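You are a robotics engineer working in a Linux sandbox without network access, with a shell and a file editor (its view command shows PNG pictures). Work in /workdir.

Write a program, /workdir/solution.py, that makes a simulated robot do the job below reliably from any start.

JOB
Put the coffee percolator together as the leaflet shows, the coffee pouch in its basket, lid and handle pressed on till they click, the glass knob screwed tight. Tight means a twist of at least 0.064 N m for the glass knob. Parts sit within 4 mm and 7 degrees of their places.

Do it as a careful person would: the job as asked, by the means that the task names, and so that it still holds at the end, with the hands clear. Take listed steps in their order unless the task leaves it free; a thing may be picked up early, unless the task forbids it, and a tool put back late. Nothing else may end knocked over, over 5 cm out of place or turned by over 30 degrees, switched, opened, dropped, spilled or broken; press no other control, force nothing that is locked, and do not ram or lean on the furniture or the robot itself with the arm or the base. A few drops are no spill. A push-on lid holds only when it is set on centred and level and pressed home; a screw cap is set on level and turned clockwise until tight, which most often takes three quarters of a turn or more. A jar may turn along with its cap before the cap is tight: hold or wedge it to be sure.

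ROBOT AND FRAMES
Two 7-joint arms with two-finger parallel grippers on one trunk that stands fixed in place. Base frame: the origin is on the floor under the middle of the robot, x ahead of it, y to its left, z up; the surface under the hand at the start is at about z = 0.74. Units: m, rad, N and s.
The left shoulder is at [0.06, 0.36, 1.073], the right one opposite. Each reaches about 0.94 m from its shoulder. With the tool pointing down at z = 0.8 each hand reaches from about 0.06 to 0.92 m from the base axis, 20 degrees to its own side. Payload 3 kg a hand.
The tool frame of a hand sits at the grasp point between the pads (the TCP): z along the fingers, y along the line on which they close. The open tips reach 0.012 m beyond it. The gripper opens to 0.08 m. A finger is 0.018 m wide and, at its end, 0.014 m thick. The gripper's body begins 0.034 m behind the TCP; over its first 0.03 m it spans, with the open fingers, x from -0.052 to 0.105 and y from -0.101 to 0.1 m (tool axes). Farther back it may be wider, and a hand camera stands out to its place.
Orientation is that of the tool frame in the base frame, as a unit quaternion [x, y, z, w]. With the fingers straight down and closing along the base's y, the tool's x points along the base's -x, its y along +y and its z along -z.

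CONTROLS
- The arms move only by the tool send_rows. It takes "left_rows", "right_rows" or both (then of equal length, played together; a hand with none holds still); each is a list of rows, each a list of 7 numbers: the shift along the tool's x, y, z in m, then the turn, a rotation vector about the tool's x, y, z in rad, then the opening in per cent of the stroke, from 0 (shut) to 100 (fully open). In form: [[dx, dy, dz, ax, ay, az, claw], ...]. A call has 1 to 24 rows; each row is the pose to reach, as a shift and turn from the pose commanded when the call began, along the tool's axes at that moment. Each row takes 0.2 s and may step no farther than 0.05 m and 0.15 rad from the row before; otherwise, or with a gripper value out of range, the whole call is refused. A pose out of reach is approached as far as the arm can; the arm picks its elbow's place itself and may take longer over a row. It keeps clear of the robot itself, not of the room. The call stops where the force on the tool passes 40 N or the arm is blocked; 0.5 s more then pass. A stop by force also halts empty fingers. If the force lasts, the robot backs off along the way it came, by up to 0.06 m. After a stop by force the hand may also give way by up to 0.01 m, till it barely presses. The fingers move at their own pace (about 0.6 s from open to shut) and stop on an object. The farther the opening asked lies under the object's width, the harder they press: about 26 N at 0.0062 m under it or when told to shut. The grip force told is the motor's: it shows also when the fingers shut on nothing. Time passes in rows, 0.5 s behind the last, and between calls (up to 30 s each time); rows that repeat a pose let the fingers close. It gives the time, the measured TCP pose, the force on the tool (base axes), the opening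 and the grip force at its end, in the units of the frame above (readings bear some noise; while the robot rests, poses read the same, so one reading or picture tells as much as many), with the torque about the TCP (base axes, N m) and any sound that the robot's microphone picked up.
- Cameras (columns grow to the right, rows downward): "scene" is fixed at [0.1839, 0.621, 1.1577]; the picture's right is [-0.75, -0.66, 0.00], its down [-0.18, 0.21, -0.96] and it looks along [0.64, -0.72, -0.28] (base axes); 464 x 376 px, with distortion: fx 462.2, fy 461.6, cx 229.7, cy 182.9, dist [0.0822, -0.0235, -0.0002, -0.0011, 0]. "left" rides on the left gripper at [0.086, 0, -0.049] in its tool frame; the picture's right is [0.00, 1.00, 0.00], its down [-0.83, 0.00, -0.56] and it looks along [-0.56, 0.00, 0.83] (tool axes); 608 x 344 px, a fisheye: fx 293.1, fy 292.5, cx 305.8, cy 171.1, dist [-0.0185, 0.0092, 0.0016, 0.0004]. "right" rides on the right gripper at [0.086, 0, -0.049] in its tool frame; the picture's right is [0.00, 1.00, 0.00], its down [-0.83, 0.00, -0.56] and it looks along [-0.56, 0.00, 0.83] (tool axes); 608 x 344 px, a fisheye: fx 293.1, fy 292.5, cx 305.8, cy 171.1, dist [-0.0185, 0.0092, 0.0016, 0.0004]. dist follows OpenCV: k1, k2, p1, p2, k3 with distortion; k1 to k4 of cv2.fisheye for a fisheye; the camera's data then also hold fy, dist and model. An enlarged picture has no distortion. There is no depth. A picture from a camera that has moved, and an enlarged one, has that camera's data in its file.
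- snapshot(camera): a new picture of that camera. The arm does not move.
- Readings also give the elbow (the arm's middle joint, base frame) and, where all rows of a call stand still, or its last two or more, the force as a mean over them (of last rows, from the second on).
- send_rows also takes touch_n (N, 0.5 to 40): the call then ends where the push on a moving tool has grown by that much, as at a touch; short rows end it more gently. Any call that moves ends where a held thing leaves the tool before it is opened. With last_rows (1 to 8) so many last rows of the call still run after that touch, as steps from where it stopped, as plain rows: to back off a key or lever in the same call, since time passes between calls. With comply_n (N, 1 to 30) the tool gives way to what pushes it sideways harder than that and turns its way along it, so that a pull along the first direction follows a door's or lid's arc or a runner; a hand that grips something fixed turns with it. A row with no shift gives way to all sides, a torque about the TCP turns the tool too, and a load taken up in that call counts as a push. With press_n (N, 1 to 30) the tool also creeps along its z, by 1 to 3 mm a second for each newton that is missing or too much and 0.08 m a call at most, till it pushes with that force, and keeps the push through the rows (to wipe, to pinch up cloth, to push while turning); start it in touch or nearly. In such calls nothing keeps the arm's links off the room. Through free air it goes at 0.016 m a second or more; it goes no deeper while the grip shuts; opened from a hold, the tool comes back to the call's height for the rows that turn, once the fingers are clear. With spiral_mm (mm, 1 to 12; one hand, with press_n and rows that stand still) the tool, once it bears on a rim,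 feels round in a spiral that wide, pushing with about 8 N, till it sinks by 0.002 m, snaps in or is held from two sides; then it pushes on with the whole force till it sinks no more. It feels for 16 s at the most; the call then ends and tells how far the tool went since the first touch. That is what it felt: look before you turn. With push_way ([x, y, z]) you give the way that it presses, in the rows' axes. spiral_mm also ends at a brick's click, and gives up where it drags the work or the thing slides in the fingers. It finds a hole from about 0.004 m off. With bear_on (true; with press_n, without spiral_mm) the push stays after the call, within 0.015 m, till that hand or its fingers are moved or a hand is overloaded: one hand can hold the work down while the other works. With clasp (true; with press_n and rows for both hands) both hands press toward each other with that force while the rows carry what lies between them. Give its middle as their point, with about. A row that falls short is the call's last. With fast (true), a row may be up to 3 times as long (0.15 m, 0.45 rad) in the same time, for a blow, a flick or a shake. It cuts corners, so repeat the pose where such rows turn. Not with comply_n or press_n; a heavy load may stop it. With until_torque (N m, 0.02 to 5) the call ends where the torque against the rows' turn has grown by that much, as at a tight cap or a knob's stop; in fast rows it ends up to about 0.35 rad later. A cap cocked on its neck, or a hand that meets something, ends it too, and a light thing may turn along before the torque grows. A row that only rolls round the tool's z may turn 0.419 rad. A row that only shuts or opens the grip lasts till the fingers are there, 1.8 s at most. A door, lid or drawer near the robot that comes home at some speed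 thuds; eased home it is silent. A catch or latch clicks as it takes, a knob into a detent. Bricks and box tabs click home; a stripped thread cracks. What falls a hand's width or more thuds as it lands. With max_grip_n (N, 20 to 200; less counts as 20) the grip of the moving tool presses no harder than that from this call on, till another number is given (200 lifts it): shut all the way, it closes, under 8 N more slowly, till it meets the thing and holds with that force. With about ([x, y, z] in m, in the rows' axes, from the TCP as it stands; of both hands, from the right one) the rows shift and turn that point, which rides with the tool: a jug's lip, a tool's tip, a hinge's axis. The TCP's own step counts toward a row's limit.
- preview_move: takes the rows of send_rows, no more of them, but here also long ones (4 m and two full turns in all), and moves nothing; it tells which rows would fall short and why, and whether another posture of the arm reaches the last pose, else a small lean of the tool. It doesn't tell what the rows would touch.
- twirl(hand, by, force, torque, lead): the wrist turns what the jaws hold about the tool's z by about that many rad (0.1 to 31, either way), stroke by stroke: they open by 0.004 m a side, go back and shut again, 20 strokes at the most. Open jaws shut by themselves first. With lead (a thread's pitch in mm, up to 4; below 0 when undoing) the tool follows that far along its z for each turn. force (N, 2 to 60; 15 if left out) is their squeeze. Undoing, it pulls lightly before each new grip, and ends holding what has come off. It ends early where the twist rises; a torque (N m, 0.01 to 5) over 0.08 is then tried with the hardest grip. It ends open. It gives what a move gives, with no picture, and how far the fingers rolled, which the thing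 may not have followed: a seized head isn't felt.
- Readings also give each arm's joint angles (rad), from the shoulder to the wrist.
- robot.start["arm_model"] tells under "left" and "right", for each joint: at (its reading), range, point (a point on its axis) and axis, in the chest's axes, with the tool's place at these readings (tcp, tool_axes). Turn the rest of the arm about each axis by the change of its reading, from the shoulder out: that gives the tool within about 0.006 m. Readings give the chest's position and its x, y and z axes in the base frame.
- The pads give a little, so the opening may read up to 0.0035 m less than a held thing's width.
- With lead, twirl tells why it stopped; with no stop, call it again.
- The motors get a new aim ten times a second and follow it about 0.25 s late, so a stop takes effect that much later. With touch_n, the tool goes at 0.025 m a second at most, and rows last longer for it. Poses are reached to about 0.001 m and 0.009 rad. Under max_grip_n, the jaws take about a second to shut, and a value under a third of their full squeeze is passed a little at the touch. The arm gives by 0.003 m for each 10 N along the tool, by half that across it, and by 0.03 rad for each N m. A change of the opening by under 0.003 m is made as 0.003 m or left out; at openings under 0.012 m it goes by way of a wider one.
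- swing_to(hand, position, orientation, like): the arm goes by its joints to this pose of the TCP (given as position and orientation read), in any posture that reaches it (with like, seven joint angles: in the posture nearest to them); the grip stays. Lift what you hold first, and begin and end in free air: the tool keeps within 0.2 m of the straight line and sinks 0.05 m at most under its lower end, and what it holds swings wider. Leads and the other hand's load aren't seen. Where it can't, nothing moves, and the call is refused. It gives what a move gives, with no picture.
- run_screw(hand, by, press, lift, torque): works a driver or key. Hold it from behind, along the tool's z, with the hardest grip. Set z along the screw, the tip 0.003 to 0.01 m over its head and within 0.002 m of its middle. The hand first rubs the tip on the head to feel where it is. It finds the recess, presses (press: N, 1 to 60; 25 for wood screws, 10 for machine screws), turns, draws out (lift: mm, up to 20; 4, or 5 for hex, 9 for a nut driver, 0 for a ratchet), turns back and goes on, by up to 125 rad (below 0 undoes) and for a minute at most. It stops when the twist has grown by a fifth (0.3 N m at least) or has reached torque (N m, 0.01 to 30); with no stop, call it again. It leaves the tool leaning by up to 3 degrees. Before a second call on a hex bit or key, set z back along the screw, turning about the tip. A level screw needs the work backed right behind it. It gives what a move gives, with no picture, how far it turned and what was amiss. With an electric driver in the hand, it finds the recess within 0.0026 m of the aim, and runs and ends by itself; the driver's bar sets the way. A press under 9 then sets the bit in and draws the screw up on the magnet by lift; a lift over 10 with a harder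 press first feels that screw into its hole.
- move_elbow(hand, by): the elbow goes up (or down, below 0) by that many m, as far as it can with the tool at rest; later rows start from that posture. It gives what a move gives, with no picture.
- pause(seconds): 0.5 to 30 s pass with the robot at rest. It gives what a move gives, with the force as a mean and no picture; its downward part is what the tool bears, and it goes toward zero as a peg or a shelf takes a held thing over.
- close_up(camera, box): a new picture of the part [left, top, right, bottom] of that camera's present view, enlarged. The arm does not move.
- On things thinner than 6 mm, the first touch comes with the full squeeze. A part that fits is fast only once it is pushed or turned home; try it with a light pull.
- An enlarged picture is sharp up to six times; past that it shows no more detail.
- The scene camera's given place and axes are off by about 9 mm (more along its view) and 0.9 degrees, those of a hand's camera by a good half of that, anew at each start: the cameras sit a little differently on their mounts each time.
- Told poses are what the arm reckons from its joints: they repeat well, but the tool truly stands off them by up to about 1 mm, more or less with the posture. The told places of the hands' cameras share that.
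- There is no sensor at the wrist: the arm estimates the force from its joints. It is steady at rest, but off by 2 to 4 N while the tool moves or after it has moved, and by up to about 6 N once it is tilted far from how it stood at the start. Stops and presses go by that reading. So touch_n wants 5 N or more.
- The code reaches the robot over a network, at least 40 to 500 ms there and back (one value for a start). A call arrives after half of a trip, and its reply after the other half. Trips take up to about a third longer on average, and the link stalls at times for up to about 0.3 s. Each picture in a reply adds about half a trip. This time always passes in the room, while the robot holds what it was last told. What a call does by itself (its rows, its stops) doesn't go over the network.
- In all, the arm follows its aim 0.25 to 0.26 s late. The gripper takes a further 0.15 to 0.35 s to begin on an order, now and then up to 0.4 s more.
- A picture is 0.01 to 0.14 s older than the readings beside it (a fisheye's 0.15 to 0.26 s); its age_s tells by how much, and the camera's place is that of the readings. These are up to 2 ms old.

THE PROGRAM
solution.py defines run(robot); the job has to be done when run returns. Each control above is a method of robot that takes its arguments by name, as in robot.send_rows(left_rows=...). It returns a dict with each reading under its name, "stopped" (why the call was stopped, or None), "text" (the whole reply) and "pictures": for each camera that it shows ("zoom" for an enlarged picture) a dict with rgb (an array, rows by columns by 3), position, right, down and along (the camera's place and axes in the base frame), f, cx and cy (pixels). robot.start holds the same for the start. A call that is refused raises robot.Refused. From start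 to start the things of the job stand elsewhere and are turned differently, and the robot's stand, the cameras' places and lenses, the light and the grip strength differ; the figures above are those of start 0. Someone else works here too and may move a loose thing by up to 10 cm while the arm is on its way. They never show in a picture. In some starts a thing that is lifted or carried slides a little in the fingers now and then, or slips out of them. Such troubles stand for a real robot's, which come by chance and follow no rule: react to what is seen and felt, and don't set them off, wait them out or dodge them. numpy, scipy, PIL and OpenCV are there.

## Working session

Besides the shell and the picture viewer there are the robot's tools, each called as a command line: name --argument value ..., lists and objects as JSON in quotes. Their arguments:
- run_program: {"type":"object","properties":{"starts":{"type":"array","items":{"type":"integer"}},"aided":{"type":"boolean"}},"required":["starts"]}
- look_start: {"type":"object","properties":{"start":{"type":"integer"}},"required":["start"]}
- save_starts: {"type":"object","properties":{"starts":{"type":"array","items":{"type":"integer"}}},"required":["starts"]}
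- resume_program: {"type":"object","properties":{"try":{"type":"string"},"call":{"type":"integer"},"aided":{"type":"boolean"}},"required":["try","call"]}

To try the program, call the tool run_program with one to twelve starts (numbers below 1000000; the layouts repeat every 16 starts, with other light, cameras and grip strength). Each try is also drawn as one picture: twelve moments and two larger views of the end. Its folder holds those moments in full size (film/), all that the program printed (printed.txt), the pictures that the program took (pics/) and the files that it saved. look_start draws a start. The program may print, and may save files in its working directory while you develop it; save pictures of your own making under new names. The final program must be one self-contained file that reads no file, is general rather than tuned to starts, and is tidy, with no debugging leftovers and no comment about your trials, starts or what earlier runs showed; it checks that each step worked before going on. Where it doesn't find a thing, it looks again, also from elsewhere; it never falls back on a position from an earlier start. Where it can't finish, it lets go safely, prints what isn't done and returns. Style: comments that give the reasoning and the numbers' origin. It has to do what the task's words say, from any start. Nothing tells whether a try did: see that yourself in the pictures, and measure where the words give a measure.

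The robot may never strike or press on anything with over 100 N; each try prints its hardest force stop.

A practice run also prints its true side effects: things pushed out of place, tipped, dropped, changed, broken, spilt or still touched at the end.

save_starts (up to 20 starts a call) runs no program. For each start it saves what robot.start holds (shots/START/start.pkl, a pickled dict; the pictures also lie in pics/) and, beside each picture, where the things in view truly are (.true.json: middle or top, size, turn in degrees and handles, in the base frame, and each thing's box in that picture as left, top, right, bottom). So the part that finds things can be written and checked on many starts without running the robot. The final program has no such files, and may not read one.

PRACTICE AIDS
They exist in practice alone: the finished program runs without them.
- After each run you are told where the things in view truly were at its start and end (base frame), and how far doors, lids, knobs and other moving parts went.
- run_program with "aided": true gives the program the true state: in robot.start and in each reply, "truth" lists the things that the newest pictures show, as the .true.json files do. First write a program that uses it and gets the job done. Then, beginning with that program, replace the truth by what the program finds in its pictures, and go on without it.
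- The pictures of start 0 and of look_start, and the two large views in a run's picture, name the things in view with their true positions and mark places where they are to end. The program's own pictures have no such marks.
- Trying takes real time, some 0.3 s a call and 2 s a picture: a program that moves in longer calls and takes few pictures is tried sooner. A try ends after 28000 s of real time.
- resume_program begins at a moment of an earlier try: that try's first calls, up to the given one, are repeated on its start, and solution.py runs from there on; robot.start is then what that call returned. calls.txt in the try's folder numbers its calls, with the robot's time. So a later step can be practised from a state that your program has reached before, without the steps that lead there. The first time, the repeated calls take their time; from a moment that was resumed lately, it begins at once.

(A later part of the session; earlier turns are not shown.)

```bash
cd /workdir && cat src/e_table.py
```

```text
# ----------------------------------------------------------------------------------- table


class Relief:
    """How high some points stand over the table, as a map, grown by a margin."""

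    CELL, CORNER, SIZE = 3 * MM, np.array([0.2, -0.9]), np.array([330, 560])

    def __init__(self, points, margin):
        heights = np.zeros(self.SIZE[::-1], np.float32)
        x, y = np.clip(np.round(self.cells(points)).astype(int), 0, self.SIZE - 1).T
        np.maximum.at(heights, (y, x), points[:, 2] - TABLE + margin)
        self.heights = cv2.dilate(heights, disc((margin + SKIN / 2) / self.CELL))

    def cells(self, points):
        return (points[:, :2] - self.CORNER) / self.CELL

    def headroom(self, points):
        """How far these points could go down before one meets something."""
        return (points[:, 2] - TABLE - sample(self.heights, self.cells(points))).min()


@dataclass(frozen=True)
class Grasp:
    """direct: the part can go to the pot as it is held, without being set down on the way."""
    arm: Arm
    pose: Pose
    opening: float
    direct: bool
    cost: float


# Beyond 34 degrees the camera or the box behind the palm comes down to the table.
TILTS = np.radians([0, 10, -10, 18, -18, 26, -26, 34, -34])
# What it costs to pass other things this close, and to set a part down and take it anew.
CROWDING = ((0.02, 0.0), (0.01, 1.0), (0.005, 3.0), (0.002, 12.0))
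RELAY = 6.0


def grip_poses(arm, part, place):
    """The ways to hold the part, as poses, openings and whether they suit the assembly."""
    yaws = arm.yaws(place.foot)
    if part is POT:
        # One finger goes inside the wall, which is 48.4 mm out there and leans by 0.048 rad.
        for yaw, side in product(yaws, (1, -1)):
            wall = place.along(part.grip) + 0.0484 * heading(yaw + side * np.pi / 2)
            yield Pose(wall, yaw, 0.0, 0.048 * side), gape(part), True
    elif part is HANDLE:
        # The right hand fits it, with the round end on the camera's side. For more reach, the
        # jaws may come down askew and turn it as they shut.
        for end, skew, tilt, roll in product((np.pi, 0), (0, 0.25, -0.25, 0.5, -0.5), TILTS, (0, 0.2, -0.2)):
            yaw = yaws.mean() + wrap(bearing(place.axis) + end + skew - yaws.mean())
            if yaws[0] <= yaw <= yaws[-1]:
                pose, opening = Pose(place.along(part.grip), yaw, tilt, roll), gape(part) + 0.03 * abs(skew)
                rise = TABLE + 2 * MM - pose.outward(pad_corners(opening))[:, 2].min()
                pose = pose.moved(rise / pose.axes[2, 2] * pose.axes[:, 2])
                yield pose, opening, arm.side < 0 and end > 0 and skew == tilt == roll == 0
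    else:
        for yaw, tilt in product(yaws, TILTS):
            pose = Pose(np.zeros(3), yaw, tilt)
            rise = -pose.outward(pad_corners(0))[:, 2].min() - TIPS
            yield pose.moved(place.along(part.grip + rise)), gape(part), tilt == 0


def pad_corners(opening):
    return np.array([corner for box in hand_boxes(opening)[:2] for corner in product(*box.T)])


class Table:
    """What is known to stand where, and the ways and grips that keep clear of it."""

    def __init__(self, arms):
        self.arms = arms
        self.places = {}  # of the pot and of the parts that lie loose
        self.yaw = 0.0    # of the pot's pin
        self.fitted = []
        self.walls = np.zeros((0, 3))  # the tops of all else: leaflet, stove, other people's things
        self.front = 0.0
        self.duds = []    # sightings that a close look didn't bear out

    def supposing(self, part, place):
        table = copy(self)
        table.places = {**self.places, part: place}
        return table

    def seat(self, part):
        out = PIN_OUT * heading(self.yaw) * (part is HANDLE)
        return Place(self.places[POT].along(part.seat) + out, UP)

    def skin(self, part):
        skins = [part.shape.surface(self.places[part])]
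        if part is POT:
            skins += [self.tube_skin(), *(inner.shape.surface(self.seat(inner)) for inner in self.fitted)]
        return np.vstack(skins)

    def tube_skin(self):
        centres, _, radii = tubes(self.places[POT], self.yaw)
        return np.vstack([centres + radii * way for way in (UP, -UP, *ring(1, 0, 8))])

    def obstacles(self, without=None):
        return np.vstack([self.walls, *(self.skin(part) for part in self.places if part is not without)])

    def screens(self, without):
        return [part.shape.screen(place) for part, place in self.places.items() if part is not without]

    # -- from wide views

    def survey(self, views):
        """Find the front edge, the pot, the loose parts and the walls anew."""
        self.front = np.median([front_edge(view) for view in views])
        spots = TABLE_SPOTS[TABLE_SPOTS[:, 0] > self.front]
        self.places, covered = {}, [np.zeros(view.light.shape[:2], np.float32) for view in views]
        # A small part looks like a piece of a big one, so the big ones claim their pixels first.
        for part in (POT, LID, BASKET, STEM, POUCH, PLATE, KNOB, HANDLE, SPRING):
            if part in self.fitted:
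                continue
            seen = [(view, place) for view, mask in zip(views, covered) for place in sightings(view, part, spots)
                    if sample(mask, view.pixels(middle(part, place))) < 0.5]
            score, place = max(((self.credit(part, view, place, seen), place) for view, place in seen),
                               key=lambda pair: pair[0], default=(0.0, None))
            if score < 0.3:
                continue
            if part is POT:
                self.yaw = pot_yaw(views, place)
            self.places[part] = at_rest(part, place)
            covered = [np.maximum(mask, view.silhouette(self.skin(part))) for view, mask in zip(views, covered)]
        self.walls = walls(views, covered, self.front)

    def credit(self, part, view, place, seen):
        """A sighting counts for more where another view has it too."""
        def same(other):
            return gap(middle(part, place), middle(part, other)) < 0.02

        second = max((other.match for source, other in seen if source is not view and same(other)), default=0.0)
        return (place.match + second / 2) * 0.6 ** sum(name is part and same(dud) for name, dud in self.duds)

    # -- plans

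    def grasp(self, part, arms=None):
        """The cheapest way to take the part that is in reach and clear, or None."""
        options = []
        for arm in arms or self.arms:
            at_pot = part is POT or arm.works_at(self.places[POT])
            for pose, opening, suited in grip_poses(arm, part, self.places[part]):
                spare, direct = arm.spare_reach(pose), suited and at_pot
                if spare > 0.012:
                    cost = (RELAY * (not direct) + 5 * abs(pose.tilt) + 10 * abs(pose.roll) + 50 * max(0, 0.05 - spare)
                            + 50 * (opening - gape(part)) + 0.3 * abs(pose.yaw - arm.azimuth(pose.position)))
                    options.append(Grasp(arm, pose, opening, direct, cost))
        if not options:
            return None
        points = np.vstack([self.obstacles(part), self.tube_skin()])
        reliefs = [(Relief(points, margin), extra) for margin, extra in CROWDING]
        best = None
        for option in sorted(options, key=lambda option: option.cost):
            if best and best.cost <= option.cost:
                break
            skin = option.arm.skin(option.pose, option.opening)
            cost = option.cost + next((extra for relief, extra in reliefs if relief.headroom(skin) > 0), np.inf)
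            if cost < (best.cost if best else np.inf):
                best = replace(option, cost=cost)
        return best

    def workable(self, limit):
        """Whether both hands work at the pot, and each part in its turn costs less than limit."""
        if not all(arm.works_at(self.places[POT]) for arm in self.arms):
            return False
        table = self.supposing(POT, self.places[POT])
        for part in (part for part in STEPS if part in self.places):
            grasp = table.grasp(part)
            if not grasp or grasp.cost > limit:
                return False
            del table.places[part]
        return True

    def handy(self, part, limit):
        """Whether the part can go straight to the pot for less than limit."""
        grasp = self.grasp(part)
        return grasp is not None and grasp.direct and grasp.cost < limit

    def berth(self, arm, wish, suits):
        """The pose nearest to a wished point that sets the held part down on a free spot, such
        that suits approves of the table as it would then be. None if there is none."""
        part, relief = arm.part, Relief(self.obstacles(), 0.015)
        # The table is known to be there between the things that stand on it.
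        centre = middle(part, arm.hold)
        sides = [arm.taken.outward(centre)[1], *(place.foot[1] for place in self.places.values())]
        spots = at_height([0.72, 0.0], arm.taken.outward(centre)[2]) + grid((0.18, 0.6, 0), 0.015)
        spots = spots[(spots[:, 1] > min(sides) - 0.05) & (spots[:, 1] < max(sides) + 0.01)]
        for spot in spots[np.argsort(gap(spots, wish))]:
            yaws = sorted(arm.yaws(spot), key=lambda yaw: abs(yaw - arm.taken.yaw))
            for yaw in [arm.taken.yaw] if part is POT else yaws:
                pose = replace(arm.taken, yaw=yaw).putting(centre, spot)
                load = pose.outward(arm.load)
                if relief.headroom(load) < -3 * MM or load[load[:, 2] < TABLE + 0.02, 0].min() < self.front + 0.015:
                    break
                if arm.spare_reach(pose) > 0.012 and relief.headroom(arm.skin(pose, gape(part))) > -3 * MM:
                    if suits(self.supposing(part, at_rest(part, arm.held(pose)))):
                        return pose
                    if part is not HANDLE:  # the others stand the same at any yaw
                        break
        return None

    def route(self, arm, goal):
        """The way to the goal, each pose raised till hand and load are clear. A load stays low,
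        so that it takes no harm if it slips; an empty hand goes over the top of any part."""
        relief = Relief(self.obstacles(), 0.015)
        poses = [arm.pose, *arm.pose.way_to(goal, 0.02)]
        needs = np.array([pose.position[2] + 0.01 - relief.headroom(arm.body(pose)) for pose in poses])
        end = max(goal.position[2], needs[-1])
        if not arm.part:
            needs = np.maximum(needs, 0.95)
        # The arm cuts corners, so it is up a step early and stays up a step late.
        apart = np.abs(np.subtract.outer(*[np.arange(len(poses))] * 2))
        heights = (needs - 0.03 * np.maximum(apart - 1, 0)).max(axis=1)
        heights = np.maximum(heights, [min(poses[0].position[2], pose.position[2]) for pose in poses])
        return [arm.within_reach(replace(pose, position=at_height(pose.position, z)), 0.004)
                for pose, z in zip([poses[0], *poses, goal, goal], [heights[0], *heights, heights[-1], end])]


def at_rest(part, place):
    """The measured place, put down on the table."""
    if part is not HANDLE:
        return Place(at_height(place.foot, TABLE), UP, place.match)
    axis = heading(bearing(place.axis))
    return Place(at_height(middle(part, place), TABLE + 0.0125) - axis * part.shape.height / 2, axis, place.match)


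def front_edge(view):
    """The x of the table's front edge: the best straight line across the view near the robot."""
    line = np.array([0.52, view.eye[1], TABLE]) + grid((0, 0.12, 0), 6 * MM)
    shifts = grid((0.08, 0, 0), 2 * MM)
    return line[0, 0] + shifts[view.support(line, np.tile([0, 1, 0], (len(line), 1)), shifts, 4 * MM).argmax(), 0]


def walls(views, covered, front):
    """The tops of whatever is neither table nor a known part. Each such patch counts as a convex
    block, as high as the level at which the views see wood through it."""
    # The table's sheen is up to 0.25 less warm than the rest of it; paper and steel are greyer.
    grey = [cv2.morphologyEx((view.colours[1] < -0.25).astype(np.float32), cv2.MORPH_OPEN, disc(4)) for view in views]
    unknown = [mask * (1 - cv2.dilate(known, disc(8))) for mask, known in zip(grey, covered)]
    bare = [1 - cv2.morphologyEx(mask, cv2.MORPH_CLOSE, disc(10)) for mask in grey]

    def seen(masks, points):
        return np.any([(sample(mask, view.pixels(points)) > 0.5) & view.shows(points)
                       for view, mask in zip(views, masks)], axis=0)

    spots = np.array([0.8, -0.1, TABLE]) + grid((0.3, 0.78, 0), 6 * MM)
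    rising = (spots[:, 0] > front + 0.01) & seen(unknown, spots) & ~seen(bare, spots)
    taken = rising.astype(np.uint8).reshape(len(np.unique(spots[:, 0])), -1)
    for _ in range(13):  # to 1.0 m, the top of the leaflet
        spots[rising, 2] += 0.02
        rising[rising] = ~seen(bare, spots[rising])
    for outline in cv2.findContours(taken, cv2.RETR_EXTERNAL, cv2.CHAIN_APPROX_SIMPLE)[0]:
        inside = cv2.fillConvexPoly(np.zeros_like(taken), cv2.convexHull(outline), 1).ravel() > 0
        spots[inside, 2] = spots[inside, 2].max()
    return spots[spots[:, 2] > TABLE]
```

```bash
cd /workdir && cat src/f_job.py
```

```text
# ------------------------------------------------------------------------------------- job


SEEN = 0.4          # a close look finds at least this share of the edges of a part that is there
HOVER = 0.07        # from this high over its grip, a part is in the middle of the hand's picture
BETWEEN = np.array([0.64, 0.0])  # the middle of where both hands reach, pointing down
# The right hand brings the handle level from its own side, so the pin is to face that way.
HANDLE_YAW = np.radians(-105)


def below(z):
    return lambda points, eye: points[:, 2] < z


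def clicked(reply):
    return "heard" in reply["text"] and "snap" in reply["text"].split("heard", 1)[1]


class Job:
    def __init__(self, robot):
        self.robot = robot
        self.arms = self.left, self.right = Arm(robot, "left"), Arm(robot, "right")
        self.table = Table(self.arms)

    # -- getting about

    def park(self, arm):
        """Before its shoulder and over everything, out of the other arm's way."""
        home = Pose(np.array([0.45, 0.43 * arm.side, 1.06]), 0.0)
        if np.linalg.norm(arm.pose.position - home.position) > 0.01:
            arm.follow(self.table.route(arm, home))

    def go(self, arm, goal):
        """To the goal, or as low over it as is clear."""
        self.park(self.left if arm is self.right else self.right)
        arm.follow(self.table.route(arm, goal))

    def descend(self, arm, z):
        """Down to a height at which nothing should be in the way."""
        if arm.pose.position[2] > z + MM:
            arm.feel(z)
        if arm.pose.position[2] > z + 3 * MM:
            raise Mishap(f"the {arm.name} hand met something on its way down")

    # -- looking

    def survey(self, needed):
        """Look over the whole table; from other places too, till the needed parts are found."""
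        views = []
        for x, shift in ((0.67, 0.0), (0.62, 0.11), (0.70, -0.08)):
            for arm, ys in ((self.left, (0.27, 0.04)), (self.right, (-0.19, -0.42))):
                for y in ys:
                    self.go(arm, arm.within_reach(Pose(np.array([x, y + shift, 1.09]), 0.0, -0.25), 0.02))
                    arm.rest()
                    height, width = arm.lens["rgb"].shape[:2]
                    views.append(arm.zoom([(width - height) / 2, 0, (width + height) / 2, height]))
            self.table.survey(views)
            missing = [part.name for part in needed if part not in self.table.places]
            if not missing:
                return
        raise Mishap("can't find the " + " and the ".join(missing))

    def calibrate(self, arm):
        """The cameras sit up to 6 mm off their told places, and the bores leave half a
        millimetre. The pot's rim, seen from all sides and two heights, tells the error."""
        pot, views = self.table.places[POT], []
        rim = ring(POT.shape.radius, POT.shape.height, 12)
        for spin, z, x, y in ((0, 1.04, 0, 0.06), (0, 1.04, 0, -0.06), (0, 0.95, 0, 0), (1.4, 0.98, 0.03, 0),
                              (2.8, 0.95, 0, 0), (2.8, 1.04, 0.03, 0), (1.4, 1.04, 0, 0)):
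            pose = Pose(at_height(pot.foot, z), arm.azimuth(pot.foot) - arm.side * spin)
            self.go(arm, arm.within_reach(pose.moved(pose.axes @ [x, y, 0]), 0.02))
            arm.rest()
            views.append(arm.look(pot.foot + rim, 0.012))
        mount, pot, miss = calibrate(views, POT.shape, pot, [below(TABLE + POT.grip)])
        if miss > 1.5 * MM:
            raise Mishap(f"the {arm.name} camera's views of the pot differ by {miss / MM:.0f} mm")
        arm.mount, arm.calibrated, self.table.places[POT] = mount, True, pot

    def find(self, arm, part):
        """Measure a part on the table from where the hand is."""
        place = self.table.places[part]
        arm.rest()
        view = arm.look(part.shape.surface(place), 0.015)
        guesses = [place]
        if part is HANDLE:  # from afar its ends look alike
            guesses.append(Place(place.along(part.shape.height), -place.axis))
        found = max((locate([view], part.shape, guess, (0.015, 0.015, 0), 0.08 * (part is HANDLE),
                            self.table.screens(part)) for guess in guesses), key=lambda result: result.match)
        if found.match < SEEN:
            self.table.duds.append((part, place))
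            raise Mishap(f"the {part.name} is not where it was seen")
        self.table.places[part] = at_rest(part, found)
        return self.table.places[part]

    def find_pot(self, view, screens=()):
        """Measure the pot by its rim, or by the lid that covers it. The height is left as
        measured: the errors of a view drop out between things that were measured in it."""
        top = LID if LID in self.table.fitted else POT
        if KNOB in self.table.fitted:
            screens = [*screens, KNOB.shape.screen(self.table.seat(KNOB))]
        found = locate([view], top.shape, self.table.seat(top), (0.012, 0.012, 2 * MM),
                       screens=[below(TABLE + POT.grip), *screens])
        if found.match < SEEN:
            raise Mishap("the pot is not where it was seen")
        self.table.places[POT] = at_rest(POT, found)
        return Place(found.along(-top.seat), UP)

    def side_on(self, arm):
        """The hand's yaw at the pot: looking across the table, with the wrist half wound."""
        return arm.azimuth(self.table.places[POT].foot) - arm.side * np.pi / 2

    def is_seated(self, arm, part):
        """Look whether the part sits in its place, well within the task's 4 mm and 7 degrees."""
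        table = self.table
        yaw = table.yaw + np.pi if part is HANDLE else self.side_on(arm)
        yaw = min(arm.yaws(table.places[POT].foot), key=lambda other: abs(wrap(other - yaw)))
        # The deeper it lies in the pot, the steeper the look has to be.
        aside = 0.03 if part in (STEM, SPRING) else 0.0
        self.go(arm, arm.within_reach(Pose(at_height(table.seat(part).foot, 0.99) + aside * heading(yaw), yaw), 0.01))
        arm.rest()
        pot = self.find_pot(arm.look(table.places[POT].foot + ring(POT.shape.radius, POT.shape.height, 12), 0.012))
        seat = table.seat(part).foot + (pot.foot[2] - TABLE) * UP
        screens = [other.shape.screen(table.seat(other)) for other in (POT, *table.fitted) if other is not part]
        view, sharp = arm.look(part.shape.surface(Place(seat, UP)), 0.012), part not in ROUGH
        found = locate([view], part.shape, Place(seat, UP), (4 * MM * sharp, 4 * MM * sharp, 6 * MM), 0.05 * sharp, screens)
        off = middle(part, found) - middle(part, Place(seat, UP))
        return found.match > SEEN and np.linalg.norm(off) < 3.5 * MM and found.axis[2] > np.cos(0.1)

    # -- taking and setting down

    def pick(self, part, arms=None):
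        """Take the part in the best way there is, and tell which that was."""
        for _ in range(4):
            grasp = self.table.grasp(part, arms)
            if not grasp:
                raise Mishap(f"no hand gets at the {part.name}")
            arm, guess = grasp.arm, self.table.places[part]
            hover = arm.within_reach(grasp.pose.moved(HOVER * UP), 0.005)
            self.go(arm, hover)
            arm.set_jaws(grasp.opening)
            self.descend(arm, hover.position[2])
            place = self.find(arm, part)
            # The plan holds as long as the part lies within its margins.
            if np.linalg.norm(place.foot - guess.foot) < 4 * MM and place.axis @ guess.axis > np.cos(0.05):
                break
        else:
            raise Mishap(f"the {part.name} doesn't keep still")
        spin = wrap(bearing(place.axis) - bearing(guess.axis)) * (part is HANDLE)
        pose = replace(grasp.pose, yaw=grasp.pose.yaw + spin).putting(grasp.pose.inward(guess.foot), place.foot)
        arm.settle(pose.moved(0.045 * UP), 0.8 * MM)
        self.descend(arm, pose.position[2])
        if part is HANDLE:  # flat pads turn it square to themselves
            axis = heading(pose.yaw) * np.sign(heading(pose.yaw) @ place.axis)
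            self.table.places[part] = place = Place(place.along(part.grip) - part.grip * axis, axis)
        arm.grip(part, place, self.table.skin(part))
        del self.table.places[part]
        return grasp

    def set_down(self, arm, wish, *tests):
        """Put the held part on the free spot nearest to the wished one that passes the first
        test that any spot passes."""
        part = arm.part
        berth = next(filter(None, (self.table.berth(arm, wish, test) for test in tests)), None)
        if not berth:
            raise Mishap(f"there is no room to set the {part.name} down")
        self.go(arm, berth)
        arm.settle(replace(berth, position=at_height(berth.position, arm.pose.position[2])), MM)
        arm.feel(berth.position[2] - MM)
        if arm.pose.position[2] > berth.position[2] + 0.015:
            raise Mishap(f"something is under the {part.name}")
        self.table.places[part] = at_rest(part, arm.held())
        arm.release()
        arm.rise(0.05)

    def prepare(self):
        """Calibrate both cameras, and bring the pot to where both hands can work at it."""
        table = self.table
        near, far = sorted(self.arms, key=lambda arm: gap(arm.shoulder, table.places[POT].foot))
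        if not near.calibrated:
            self.calibrate(near)
        if not table.workable(14):
            arm = self.pick(POT, [arm for arm in self.arms if arm.calibrated]).arm
            self.set_down(arm, BETWEEN, lambda after: after.workable(14), lambda after: after.workable(np.inf))
        if not far.calibrated:
            self.calibrate(far)

    def fetch(self, part):
        """Get the part into a hand that can fit it. One that is far off or hemmed in is first
        taken with a leaning hand and set down within reach."""
        for _ in range(3):
            grasp = self.pick(part)
            if grasp.direct:
                return grasp.arm
            self.set_down(grasp.arm, grasp.pose.position,
                          lambda after: after.handy(part, 1.3), lambda after: after.handy(part, RELAY))
        raise Mishap(f"the {part.name} doesn't come within reach")

    # -- fitting

    def aim(self, arm):
        """Measure the held part and what it goes onto from one pose, and give the point for its
        foot. It may have slid in the fingers, and the pot may have moved."""
        part, table = arm.part, self.table
        yaw, top = self.side_on(arm), table.skin(POT)[:, 2].max()
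        # Held 35 mm beyond the pot's axis, the widest part just leaves the stem's tip in sight.
        self.go(arm, arm.upright(at_height(table.places[POT].foot, top + 0.027) + 0.035 * heading(yaw), yaw))
        arm.rest()
        view, sharp = arm.look(part.shape.surface(arm.held()), 0.01), part not in ROUGH
        held = locate([view], part.shape, arm.held(), (6 * MM, 6 * MM, 6 * MM * sharp), 0.04 * sharp)
        if held.match < SEEN:
            raise Mishap(f"the {part.name} hangs askew in the fingers")
        arm.note_hold(held)
        screens = [part.shape.screen(held)]
        pot = self.find_pot(arm.look(table.places[POT].foot + ring(POT.shape.radius, POT.shape.height, 12), 0.012), screens)
        if part in (STEM, LID, KNOB):
            return pot.along(part.seat)
        stem = Place(pot.along(STEM.seat), UP)
        view = arm.look(np.array([stem.along(STEM.shape.height - k) for k in (0, 0.015)]), 0.01)
        stem = locate([view], STEM.shape, stem, (4 * MM, 4 * MM, 0), screens=[below(stem.foot[2] + 0.125), *screens])
        if stem.match < SEEN:
            raise Mishap("the stem doesn't stand in the middle of the pot")
        return stem.along(part.seat - STEM.seat)

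    def lower(self, arm, seat, entry, end, step=3 * MM):
        """Bring the held part's foot exactly over the seat, just over the height at which it
        enters, and feel down to the end. Gives how high over the seat it stopped."""
        yaw = arm.pose.yaw
        arm.follow([arm.upright(at_height(seat, arm.held().foot[2]), yaw)], 0.01)
        arm.settle(arm.upright(seat + (entry + 2.5 * MM) * UP, yaw), 0.3 * MM)
        reply = arm.feel(arm.upright(seat + end * UP, yaw).position[2], step=step)
        return arm.held().foot[2] - seat[2], reply

    def thread(self, arm):
        """The stem into the pot, or a part down the stem."""
        part = arm.part
        entry = (POT.shape.height if part is STEM else STEM.seat + STEM.shape.height) - part.seat
        # The spring is let go before the palm meets the stem, the pouch before the fingers meet
        # the rim. Both are well on the stem by then, and slide down the last 4 or 5 cm.
        end = {SPRING: 0.04, POUCH: POT.shape.height + TIPS + 1.5 * MM - part.seat - part.grip}.get(part, -MM)
        for _ in range(3):
            left, _ = self.lower(arm, self.aim(arm), entry, end)
            if left < entry - 7 * MM:
                arm.release()
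                return
            arm.rise(0.02)
        raise Mishap(f"the {part.name} doesn't go in")

    def press_home(self, arm):
        """Push down in small steps till it clicks. The catches take about 18 N."""
        return clicked(arm.feel(arm.pose.position[2] - 0.02, force=24, step=MM))

    def fit_lid(self, arm):
        for _ in range(4):
            left, reply = self.lower(arm, self.aim(arm), POT.shape.height - LID.seat, -2 * MM, MM)
            # On its catch it stands 1 mm high; cocked on the rim, 4 mm or more.
            if clicked(reply) or left < 2.8 * MM and self.press_home(arm):
                arm.release()
                return
            arm.rise(0.02)
        raise Mishap("the lid doesn't click home")

    def fit_knob(self, arm):
        """Screw it in under a push of 10 N. The arm can't feel a twist as small as the task asks
        for, but the pot can: pushed like that, it takes about 0.3 N m to turn it on the table.
        So the knob is tight once the pot turns along, and that also brings the pin round."""
        table = self.table
        left, _ = self.lower(arm, self.aim(arm), LID.seat + LID.shape.height - KNOB.seat, 0.0, MM)
        start = arm.azimuth(table.places[POT].foot) - arm.side * np.pi / 4 + 1.2
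        stroke, tight = 1.2, False
        for _ in range(14):
            axis, before = at_height(table.places[POT].foot, arm.pose.position[2]), table.yaw
            arm.send([replace(arm.pose, yaw=arm.pose.yaw - angle).putting(arm.pose.inward(axis), axis)
                      for angle in np.linspace(0, stroke, 22)[1:]], press_n=10)
            arm.release()
            arm.rise(0.04)
            arm.follow([Pose(at_height(axis, 0.99), start)])
            arm.rest()
            view = arm.look(table.places[POT].foot + ring(0.1, 0.09, 12), 0.005)
            pot = self.find_pot(view, [KNOB.shape.screen(table.seat(KNOB))])
            table.yaw = pot_yaw([view], pot)
            knob = locate([arm.look(KNOB.shape.surface(table.seat(KNOB)), 0.01)], KNOB.shape,
                          Place(pot.along(KNOB.seat + 2 * MM), UP), (0, 0, 5 * MM),
                          screens=[LID.shape.screen(table.seat(LID))])
            if knob.match < SEEN:
                raise Mishap("the knob is not on the lid")
            tight = tight or abs(wrap(table.yaw - before)) > 0.3
            if tight and abs(wrap(table.yaw - HANDLE_YAW)) < 0.4:
                return
            stroke = min(2.4, (table.yaw - HANDLE_YAW) % (2 * np.pi)) if tight else 2.4
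            grip = Pose(at_height(pot.foot, knob.foot[2] + KNOB.grip), start)
            arm.settle(grip.moved(0.03 * UP), 0.8 * MM)
            self.descend(arm, grip.position[2])
            arm.grip(KNOB, knob, KNOB.shape.surface(knob))
        raise Mishap("the knob doesn't get tight")

    def fit_handle(self, arm):
        """With the hand level, down onto the pin."""
        table = self.table
        yaw = table.yaw + np.clip(wrap(HANDLE_YAW - table.yaw), -0.8, 0.8)
        for _ in range(3):
            # From 14 cm back, the camera sees the pin over the top of the handle.
            seat = table.seat(HANDLE)
            self.go(arm, arm.upright(seat.along(0.02) + 0.14 * heading(yaw), yaw))
            arm.rest()
            view = arm.look(PIN.surface(seat), 0.012)
            pin = locate([view], PIN, seat, (8 * MM, 8 * MM, MM), screens=[HANDLE.shape.screen(arm.held())])
            if pin.match < SEEN:
                raise Mishap("the pin is not where it was seen")
            arm.follow([arm.pose.moved(0.025 * UP)])
            left, _ = self.lower(arm, pin.foot, PIN.height, PIN.height - 0.012, 2 * MM)
            if left > PIN.height - 6 * MM:
                arm.send([arm.pose] * 4, press_n=12, spiral_mm=4, push_way=list(-arm.hold.axis))
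            if arm.held().foot[2] - pin.foot[2] < PIN.height - 3 * MM:
                arm.feel(arm.pose.position[2] - 0.03)
                if self.press_home(arm):
                    arm.release()
                    arm.follow([arm.pose.moved(0.06 * heading(yaw))], 0.02)
                    return
            arm.rise(pin.foot[2] + PIN.height + 0.01 - arm.held().foot[2])
        raise Mishap("the handle doesn't click home")

    def fit(self, part):
        arm = self.fetch(part)
        {LID: self.fit_lid, KNOB: self.fit_knob, HANDLE: self.fit_handle}.get(part, self.thread)(arm)
        self.table.fitted.append(part)
        if not self.is_seated(arm, part):
            print(f"The {part.name} doesn't sit in its place.")

    def recover(self):
        for arm in self.arms:
            if arm.part:
                self.set_down(arm, arm.taken.position, lambda after: True)
            arm.set_jaws(max(arm.opening, 0.03))

    def attempt(self, step, needed):
        for tries in range(4):
            try:
                if tries:
                    self.recover()
                    self.survey(needed)
                return step()
            except (Mishap, self.robot.Refused) as trouble:
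                print(f"Trouble: {trouble}.")
        raise Mishap("gave up")

    def run(self):
        self.survey([POT])
        self.attempt(self.prepare, [POT])
        self.survey([POT, *STEPS])
        for part in STEPS:
            self.attempt(lambda: self.fit(part), [POT, part])
        for arm in self.arms:
            self.park(arm)


def run(robot):
    Job(robot).run()
```

```bash
cd /workdir && cat src/z_dev.py dev/vt.py dev/ed.py rep.sh see.py; ls runs | tail -30
```

```text
# ======================================================================== development hooks
import time as _time, traceback as _tb, sys as _sys, pickle as _pickle
np.set_printoptions(precision=4, suppress=True, linewidth=170)
_S = dict(truth={}, calls=0, clock=0.0, n=0, last=None, log=[])
_NAMES = {id(p.shape): p for p in (POT, *STEPS)}


class _Proxy:
    def __init__(self, robot):
        self._r, self.start, self.Refused = robot, robot.start, robot.Refused
        self._take(robot.start)

    def _take(self, r):
        for t in r.get('truth') or []:
            _S['truth'][t['name']] = t
        _S['clock'] = r.get('clock', _S['clock'])

    def __getattr__(self, name):
        def call(**kw):
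            _S['calls'] += 1
            r = getattr(self._r, name)(**kw)
            self._take(r)
            heard = [l for l in r['text'].split('\n') if l.startswith('heard')]
            opts = {k: v for k, v in kw.items() if not k.endswith('rows')}
            if name == 'send_rows' and (heard or r['stopped'] or opts):
                h = 'left' if 'left_rows' in kw else 'right'
                _say('  send', h[0], opts, np.array(r[h + '_position']), 'F', r[h + '_force'], 'w', r[h + '_width'], *heard, (r['stopped'] or '')[:60])
            elif heard:
                _say('  ', name, *heard)
            return r
        return call


def _say(*a):
    print('[%d %.0fs]' % (_S['calls'], _S['clock']), *a)


def _true(part):
    for n, t in _S['truth'].items():
        if n.endswith(part.name) and 'burner' not in n:
            return t


_locate = locate


def locate(views, shape, place, spans, lean=0.0, screens=()):
    r = _locate(views, shape, place, spans, lean, screens)
    who = _sys._getframe(1).f_code.co_name
    if who == 'calibrate':
        return r
    if who == '<genexpr>':
        who = _sys._getframe(2).f_code.co_name
    part = _NAMES.get(id(shape)); name = part.name if part else 'pin'; t = part and _true(part); err = ''
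    if t:
        c = np.array(t['centre']) + (0.002 * heading(np.radians(t['yaw'])) if part is POT else 0)
        err = 'err %s tilt %s' % (np.round((middle(part, r) - c) / MM, 1), t['tilt'])
        a = [a for a in _S['job'].arms if a.part is part]
        if a and who == 'aim':
            err += ' TRUE-vs-grip(tool) %s' % np.round((a[0].pose.inward(c) - middle(part, a[0].hold)) / MM, 1)
    _say('  see', who, name, 'm%.2f' % r.match, 'at', r.foot, 'moved', np.round((r.foot - place.foot) / MM, 1), 'lean %.1f' % np.degrees(np.arccos(min(1, r.axis @ place.axis))), err)
    v = views[0]; im = v.picture['rgb'].copy()
    P, W = visible_edges(v, shape, r, 7 * v.pixel_size(r.foot), screens)
    if len(P):
        f, n, s = v.nearest_edges(P, W, max(1.8, shape.rough / v.pixel_size(r.foot)))
        for u, ss in zip(v.pixels(P), s):
            cv2.circle(im, tuple(np.round(u * 16).astype(int).tolist()), 14, (0, 255, 0) if ss > .25 else (255, 0, 0), -1, cv2.LINE_AA, 4)
    cv2.putText(im, '%d %s %s %.2f' % (_S['calls'], who, name, r.match), (4, 22), 0, 0.7, (255, 255, 0), 2)
    _S['n'] += 1
    cv2.imwrite('see_%03d_%03d_%s_%s.jpg' % (_S['calls'], _S['n'], who, name), im[..., ::-1])
    _S['log'].append(dict(call=_S['calls'], who=who, name=name, place=(place.foot, place.axis), found=(r.foot, r.axis, r.match), truth=t,
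                          arms={a.name: (a.pose.position, a.pose.angles(), a.width, a.mount, a.part and a.part.name, a.hold and (a.hold.foot, a.hold.axis)) for a in _S['job'].arms},
                          arm=_S.get('arm'), pot=_S['job'].table.places[POT].foot if POT in _S['job'].table.places else None, yaw=_S['job'].table.yaw))
    return r


def _wrap(cls, name, before=None, after=None):
    f = getattr(cls, name)

    def g(self, *a, **k):
        if before: before(self, *a, **k)
        r = f(self, *a, **k)
        if after: after(self, r, *a, **k)
        return r
    setattr(cls, name, g)


def _desc(g):
    return 'None' if g is None else '%s%s tilt%.0f roll%.0f yaw%.0f cost%.1f' % (g.arm.name, '' if g.direct else '*', *np.degrees([g.pose.tilt, g.pose.roll, g.pose.yaw]), g.cost)


_wrap(Arm, 'zoom', before=lambda s, *a: _S.update(arm=s.name))
_wrap(Table, 'survey', after=lambda s, r, v: _say('survey', 'front %.3f yaw %.0f' % (s.front, np.degrees(s.yaw)), *['%s %.2f (%.3f,%.3f)' % (p.name, q.match, *middle(p, q)[:2]) for p, q in s.places.items()]))
_wrap(Job, 'calibrate', after=lambda s, r, arm: _say('calibrated', arm.name, np.round(arm.mount * 1e3, 1), s.table.places[POT].foot, 'miss %.2f' % (_S['miss'] * 1e3)))
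_wrap(Job, 'pick', after=lambda s, r, part, *a: _say('picked', part.name, _desc(r), 'hold', np.round(r.arm.hold.foot * 1e3, 1)))
_wrap(Job, 'set_down', after=lambda s, r, arm, *a: _say('set down at', arm.pose.position))
_wrap(Job, 'fit', before=lambda s, part: _say('=== FIT', part.name))
_wrap(Job, 'lower', after=lambda s, r, arm, seat, entry, end, *a: _say('lowered: left %.1f (entry %.1f end %.1f)' % (r[0] * 1e3, entry * 1e3, end * 1e3), 'xy off', np.round((arm.held().foot - seat)[:2] * 1e3, 2), 'hold', np.round(arm.hold.foot * 1e3, 1), np.round(arm.hold.axis, 3)))
_wrap(Job, 'is_seated', after=lambda s, r, arm, part: _say('seated', part.name, r, _true(part) and {k: _true(part)[k] for k in ('centre', 'tilt', 'foot_top_z')}))
_wrap(Arm, 'settle', before=lambda s, *a: _S.update(c0=_S['calls']), after=lambda s, r, goal, *a: _say('  settled in', _S['calls'] - _S['c0'], np.round((s.pose.position - goal.position) * 1e3, 2), np.round((s.pose.angles() - goal.angles()) * 1e3, 1)))
_calibrate, _pot_yaw = calibrate, pot_yaw


def calibrate(*a):
    r = _calibrate(*a); _S['miss'] = r[2]
    return r


def pot_yaw(*a):
    r = _pot_yaw(*a); t = _true(POT)
    _say('  pot yaw %.0f' % np.degrees(r), t and t['yaw'])
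    return r


def run(robot):
    t0 = _time.time()
    try:
        _S['job'] = Job(_Proxy(robot))
        _S['job'].run()
    except Exception:
        print(_tb.format_exc()[-1500:])
    _pickle.dump(_S['log'], open('log.pkl', 'wb'))
    _say('END real %.0fs cpu %.0fs' % (_time.time() - t0, _time.process_time()))
import sys,pickle,glob,time,re
import numpy as np,cv2
np.set_printoptions(precision=4,suppress=True,linewidth=170)
def load(*names):
    src=''.join(open('/workdir/src/'+n).read() for n in names); exec(compile(src,'src','exec'),globals())
import os
load(*sorted(f for f in os.listdir('/workdir/src') if re.match(r'[a-y]_.*\.py$',f)))
def draw(view,items,size=608,tag=''):
    k=size/view.picture['rgb'].shape[1]
    im=cv2.resize(view.picture['rgb'],None,fx=k,fy=k,interpolation=cv2.INTER_CUBIC if k>1 else cv2.INTER_AREA)
    for shape,place,*scr in items:
        P,W=visible_edges(view,shape,place,7*view.pixel_size(place.foot)/k,scr[0] if scr else ())
        if not len(P): continue
        f,n,s=view.nearest_edges(P,W,1.8)
        for u,ss in zip(view.pixels(P),s):
            cv2.circle(im,tuple(np.round(((u+.5)*k-.5)*16).astype(int).tolist()),10,(0,255,0) if ss>.25 else (255,0,0),-1,cv2.LINE_AA,4)
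    cv2.putText(im,tag,(4,16),0,0.5,(255,255,0)); return im
def show(ims,cols,out='/tmp/a.png'):
    h=max(i.shape[0] for i in ims); w=max(i.shape[1] for i in ims)
    M=np.zeros((h*((len(ims)+cols-1)//cols),w*cols,3),np.uint8)
    for k,i in enumerate(ims): M[k//cols*h:k//cols*h+i.shape[0],k%cols*w:k%cols*w+i.shape[1]]=i
    cv2.imwrite(out,M[...,::-1])
def truth(e,k):
    return [t for t in e['r']['truth'] if t['name'].endswith(k) and 'burner' not in t['name']][0]
def log(run): return pickle.load(open(glob.glob('/workdir/runs/'+run)[0]+'/log.pkl','rb'))
class FakeRobot:
    start=pickle.load(open('/workdir/shots/0/start.pkl','rb'))
def mkview(e,mount=np.zeros(6)):
    a=Arm(FakeRobot,e['cam']); a.read(e['r']); return View(e['pic'],mount,hand_screen(a.pose,a.width))
def layout(s):
    import json
    T={}
    for f in glob.glob(f'/workdir/shots/{s%16}/pics/*.true.json'):
        for t in json.load(open(f))['things']: T[t['name']]=t
    return T
def tplace(part,T):
    t=[t for n,t in T.items() if n.endswith(part.name) and 'burner' not in n][0]; c=np.array(t['centre']); a=np.radians(t['yaw'])
    if part is HANDLE: return Place(c+heading(a)*.0455,-heading(a))
    if part is POT: return Place(at_height(c+.002*heading(a),TABLE),UP,a)
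    return Place(at_height(c,TABLE),UP)
import json
def entries(pat):
    for d in sorted(glob.glob('/workdir/runs/'+pat)):
        if not os.path.exists(d+'/log.pkl'): continue
        for e in pickle.load(open(d+'/log.pkl','rb')): e['dir']=d; yield e
def eview(e):
    k=sum(1 for l in open(e['dir']+'/calls.txt') if 'close_up' in l and int(l.split()[0])<=e['call'])
    f=sorted(glob.glob(e['dir']+'/pics/*_zoom.png'),key=lambda f:int(f.split('/')[-1].split('_')[0]))[k-1][:-4]; j=json.load(open(f+'.json'))
    pic={k:np.array(j[k]) for k in('position','right','down','along','f','cx','cy')}; pic['rgb']=cv2.imread(f+'.png')[...,::-1].copy()
    p,a,w,m,_,_=e['arms'][e['arm']]; return View(pic,m,hand_screen(Pose(p,*a),w))
def epose(e):
    p,a,*_=e['arms'][e['arm']]; return Pose(p,*a)
PARTS={p.name:p for p in (POT,*STEPS)}
def sub(p,*pairs):
    p='/workdir/src/'+p; s=open(p).read()
    for a,b in zip(pairs[::2],pairs[1::2]):
        assert s.count(a)==1,(a,s.count(a)); s=s.replace(a,b)
    open(p,'w').write(s)
def between(p,a,b,new):
    p='/workdir/src/'+p; s=open(p).read(); i=s.index(a); j=s.index(b,i) if b else len(s)
    open(p,'w').write(s[:i]+new+s[j:])
#!/bin/bash
# rep.sh RUN [regex]: the main lines of each start of a run
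for d in /workdir/runs/$1_*; do echo "##### $d"; grep -E "${2:-Trouble|Traceback|Error|Mishap|seated .* False|doesn|END|thud|TRUE|lowered|set down}" $d/printed.txt | cut -c1-${3:-200}; done
import sys,glob,re,cv2,numpy as np
# see.py RUN regex cols width
d=sorted(glob.glob('/workdir/runs/'+sys.argv[1]+'*')); F=[f for r in d for f in sorted(glob.glob(r+'/see_*.jpg')) if re.search(sys.argv[2],f.split('/')[-1])]
cols,w=int(sys.argv[3]),int(sys.argv[4]); ims=[]
for f in F[:cols*6]:
    im=cv2.resize(cv2.imread(f),(w,w),interpolation=cv2.INTER_AREA); cv2.putText(im,f.split('/')[-2][9:],(4,w-6),0,.5,(0,255,255)); ims.append(im)
M=np.zeros((w*((len(ims)+cols-1)//cols),w*cols,3),np.uint8)
for k,i in enumerate(ims): M[k//cols*w:k//cols*w+w,k%cols*w:k%cols*w+w]=i
cv2.imwrite('/tmp/a.png',M); print(len(F))
009_start26
010_start26
011_start26
012_start26
013_start26
014_start26
015_start0
015_start15
015_start2
015_start6
016_start17
016_start19
016_start20
016_start21
016_start23
016_start24
016_start25
016_start27
016_start28
016_start29
016_start30
016_start31
017_start12
018_start12
019_start0
019_start1
019_start3
019_start4
019_start5
019_start6
```

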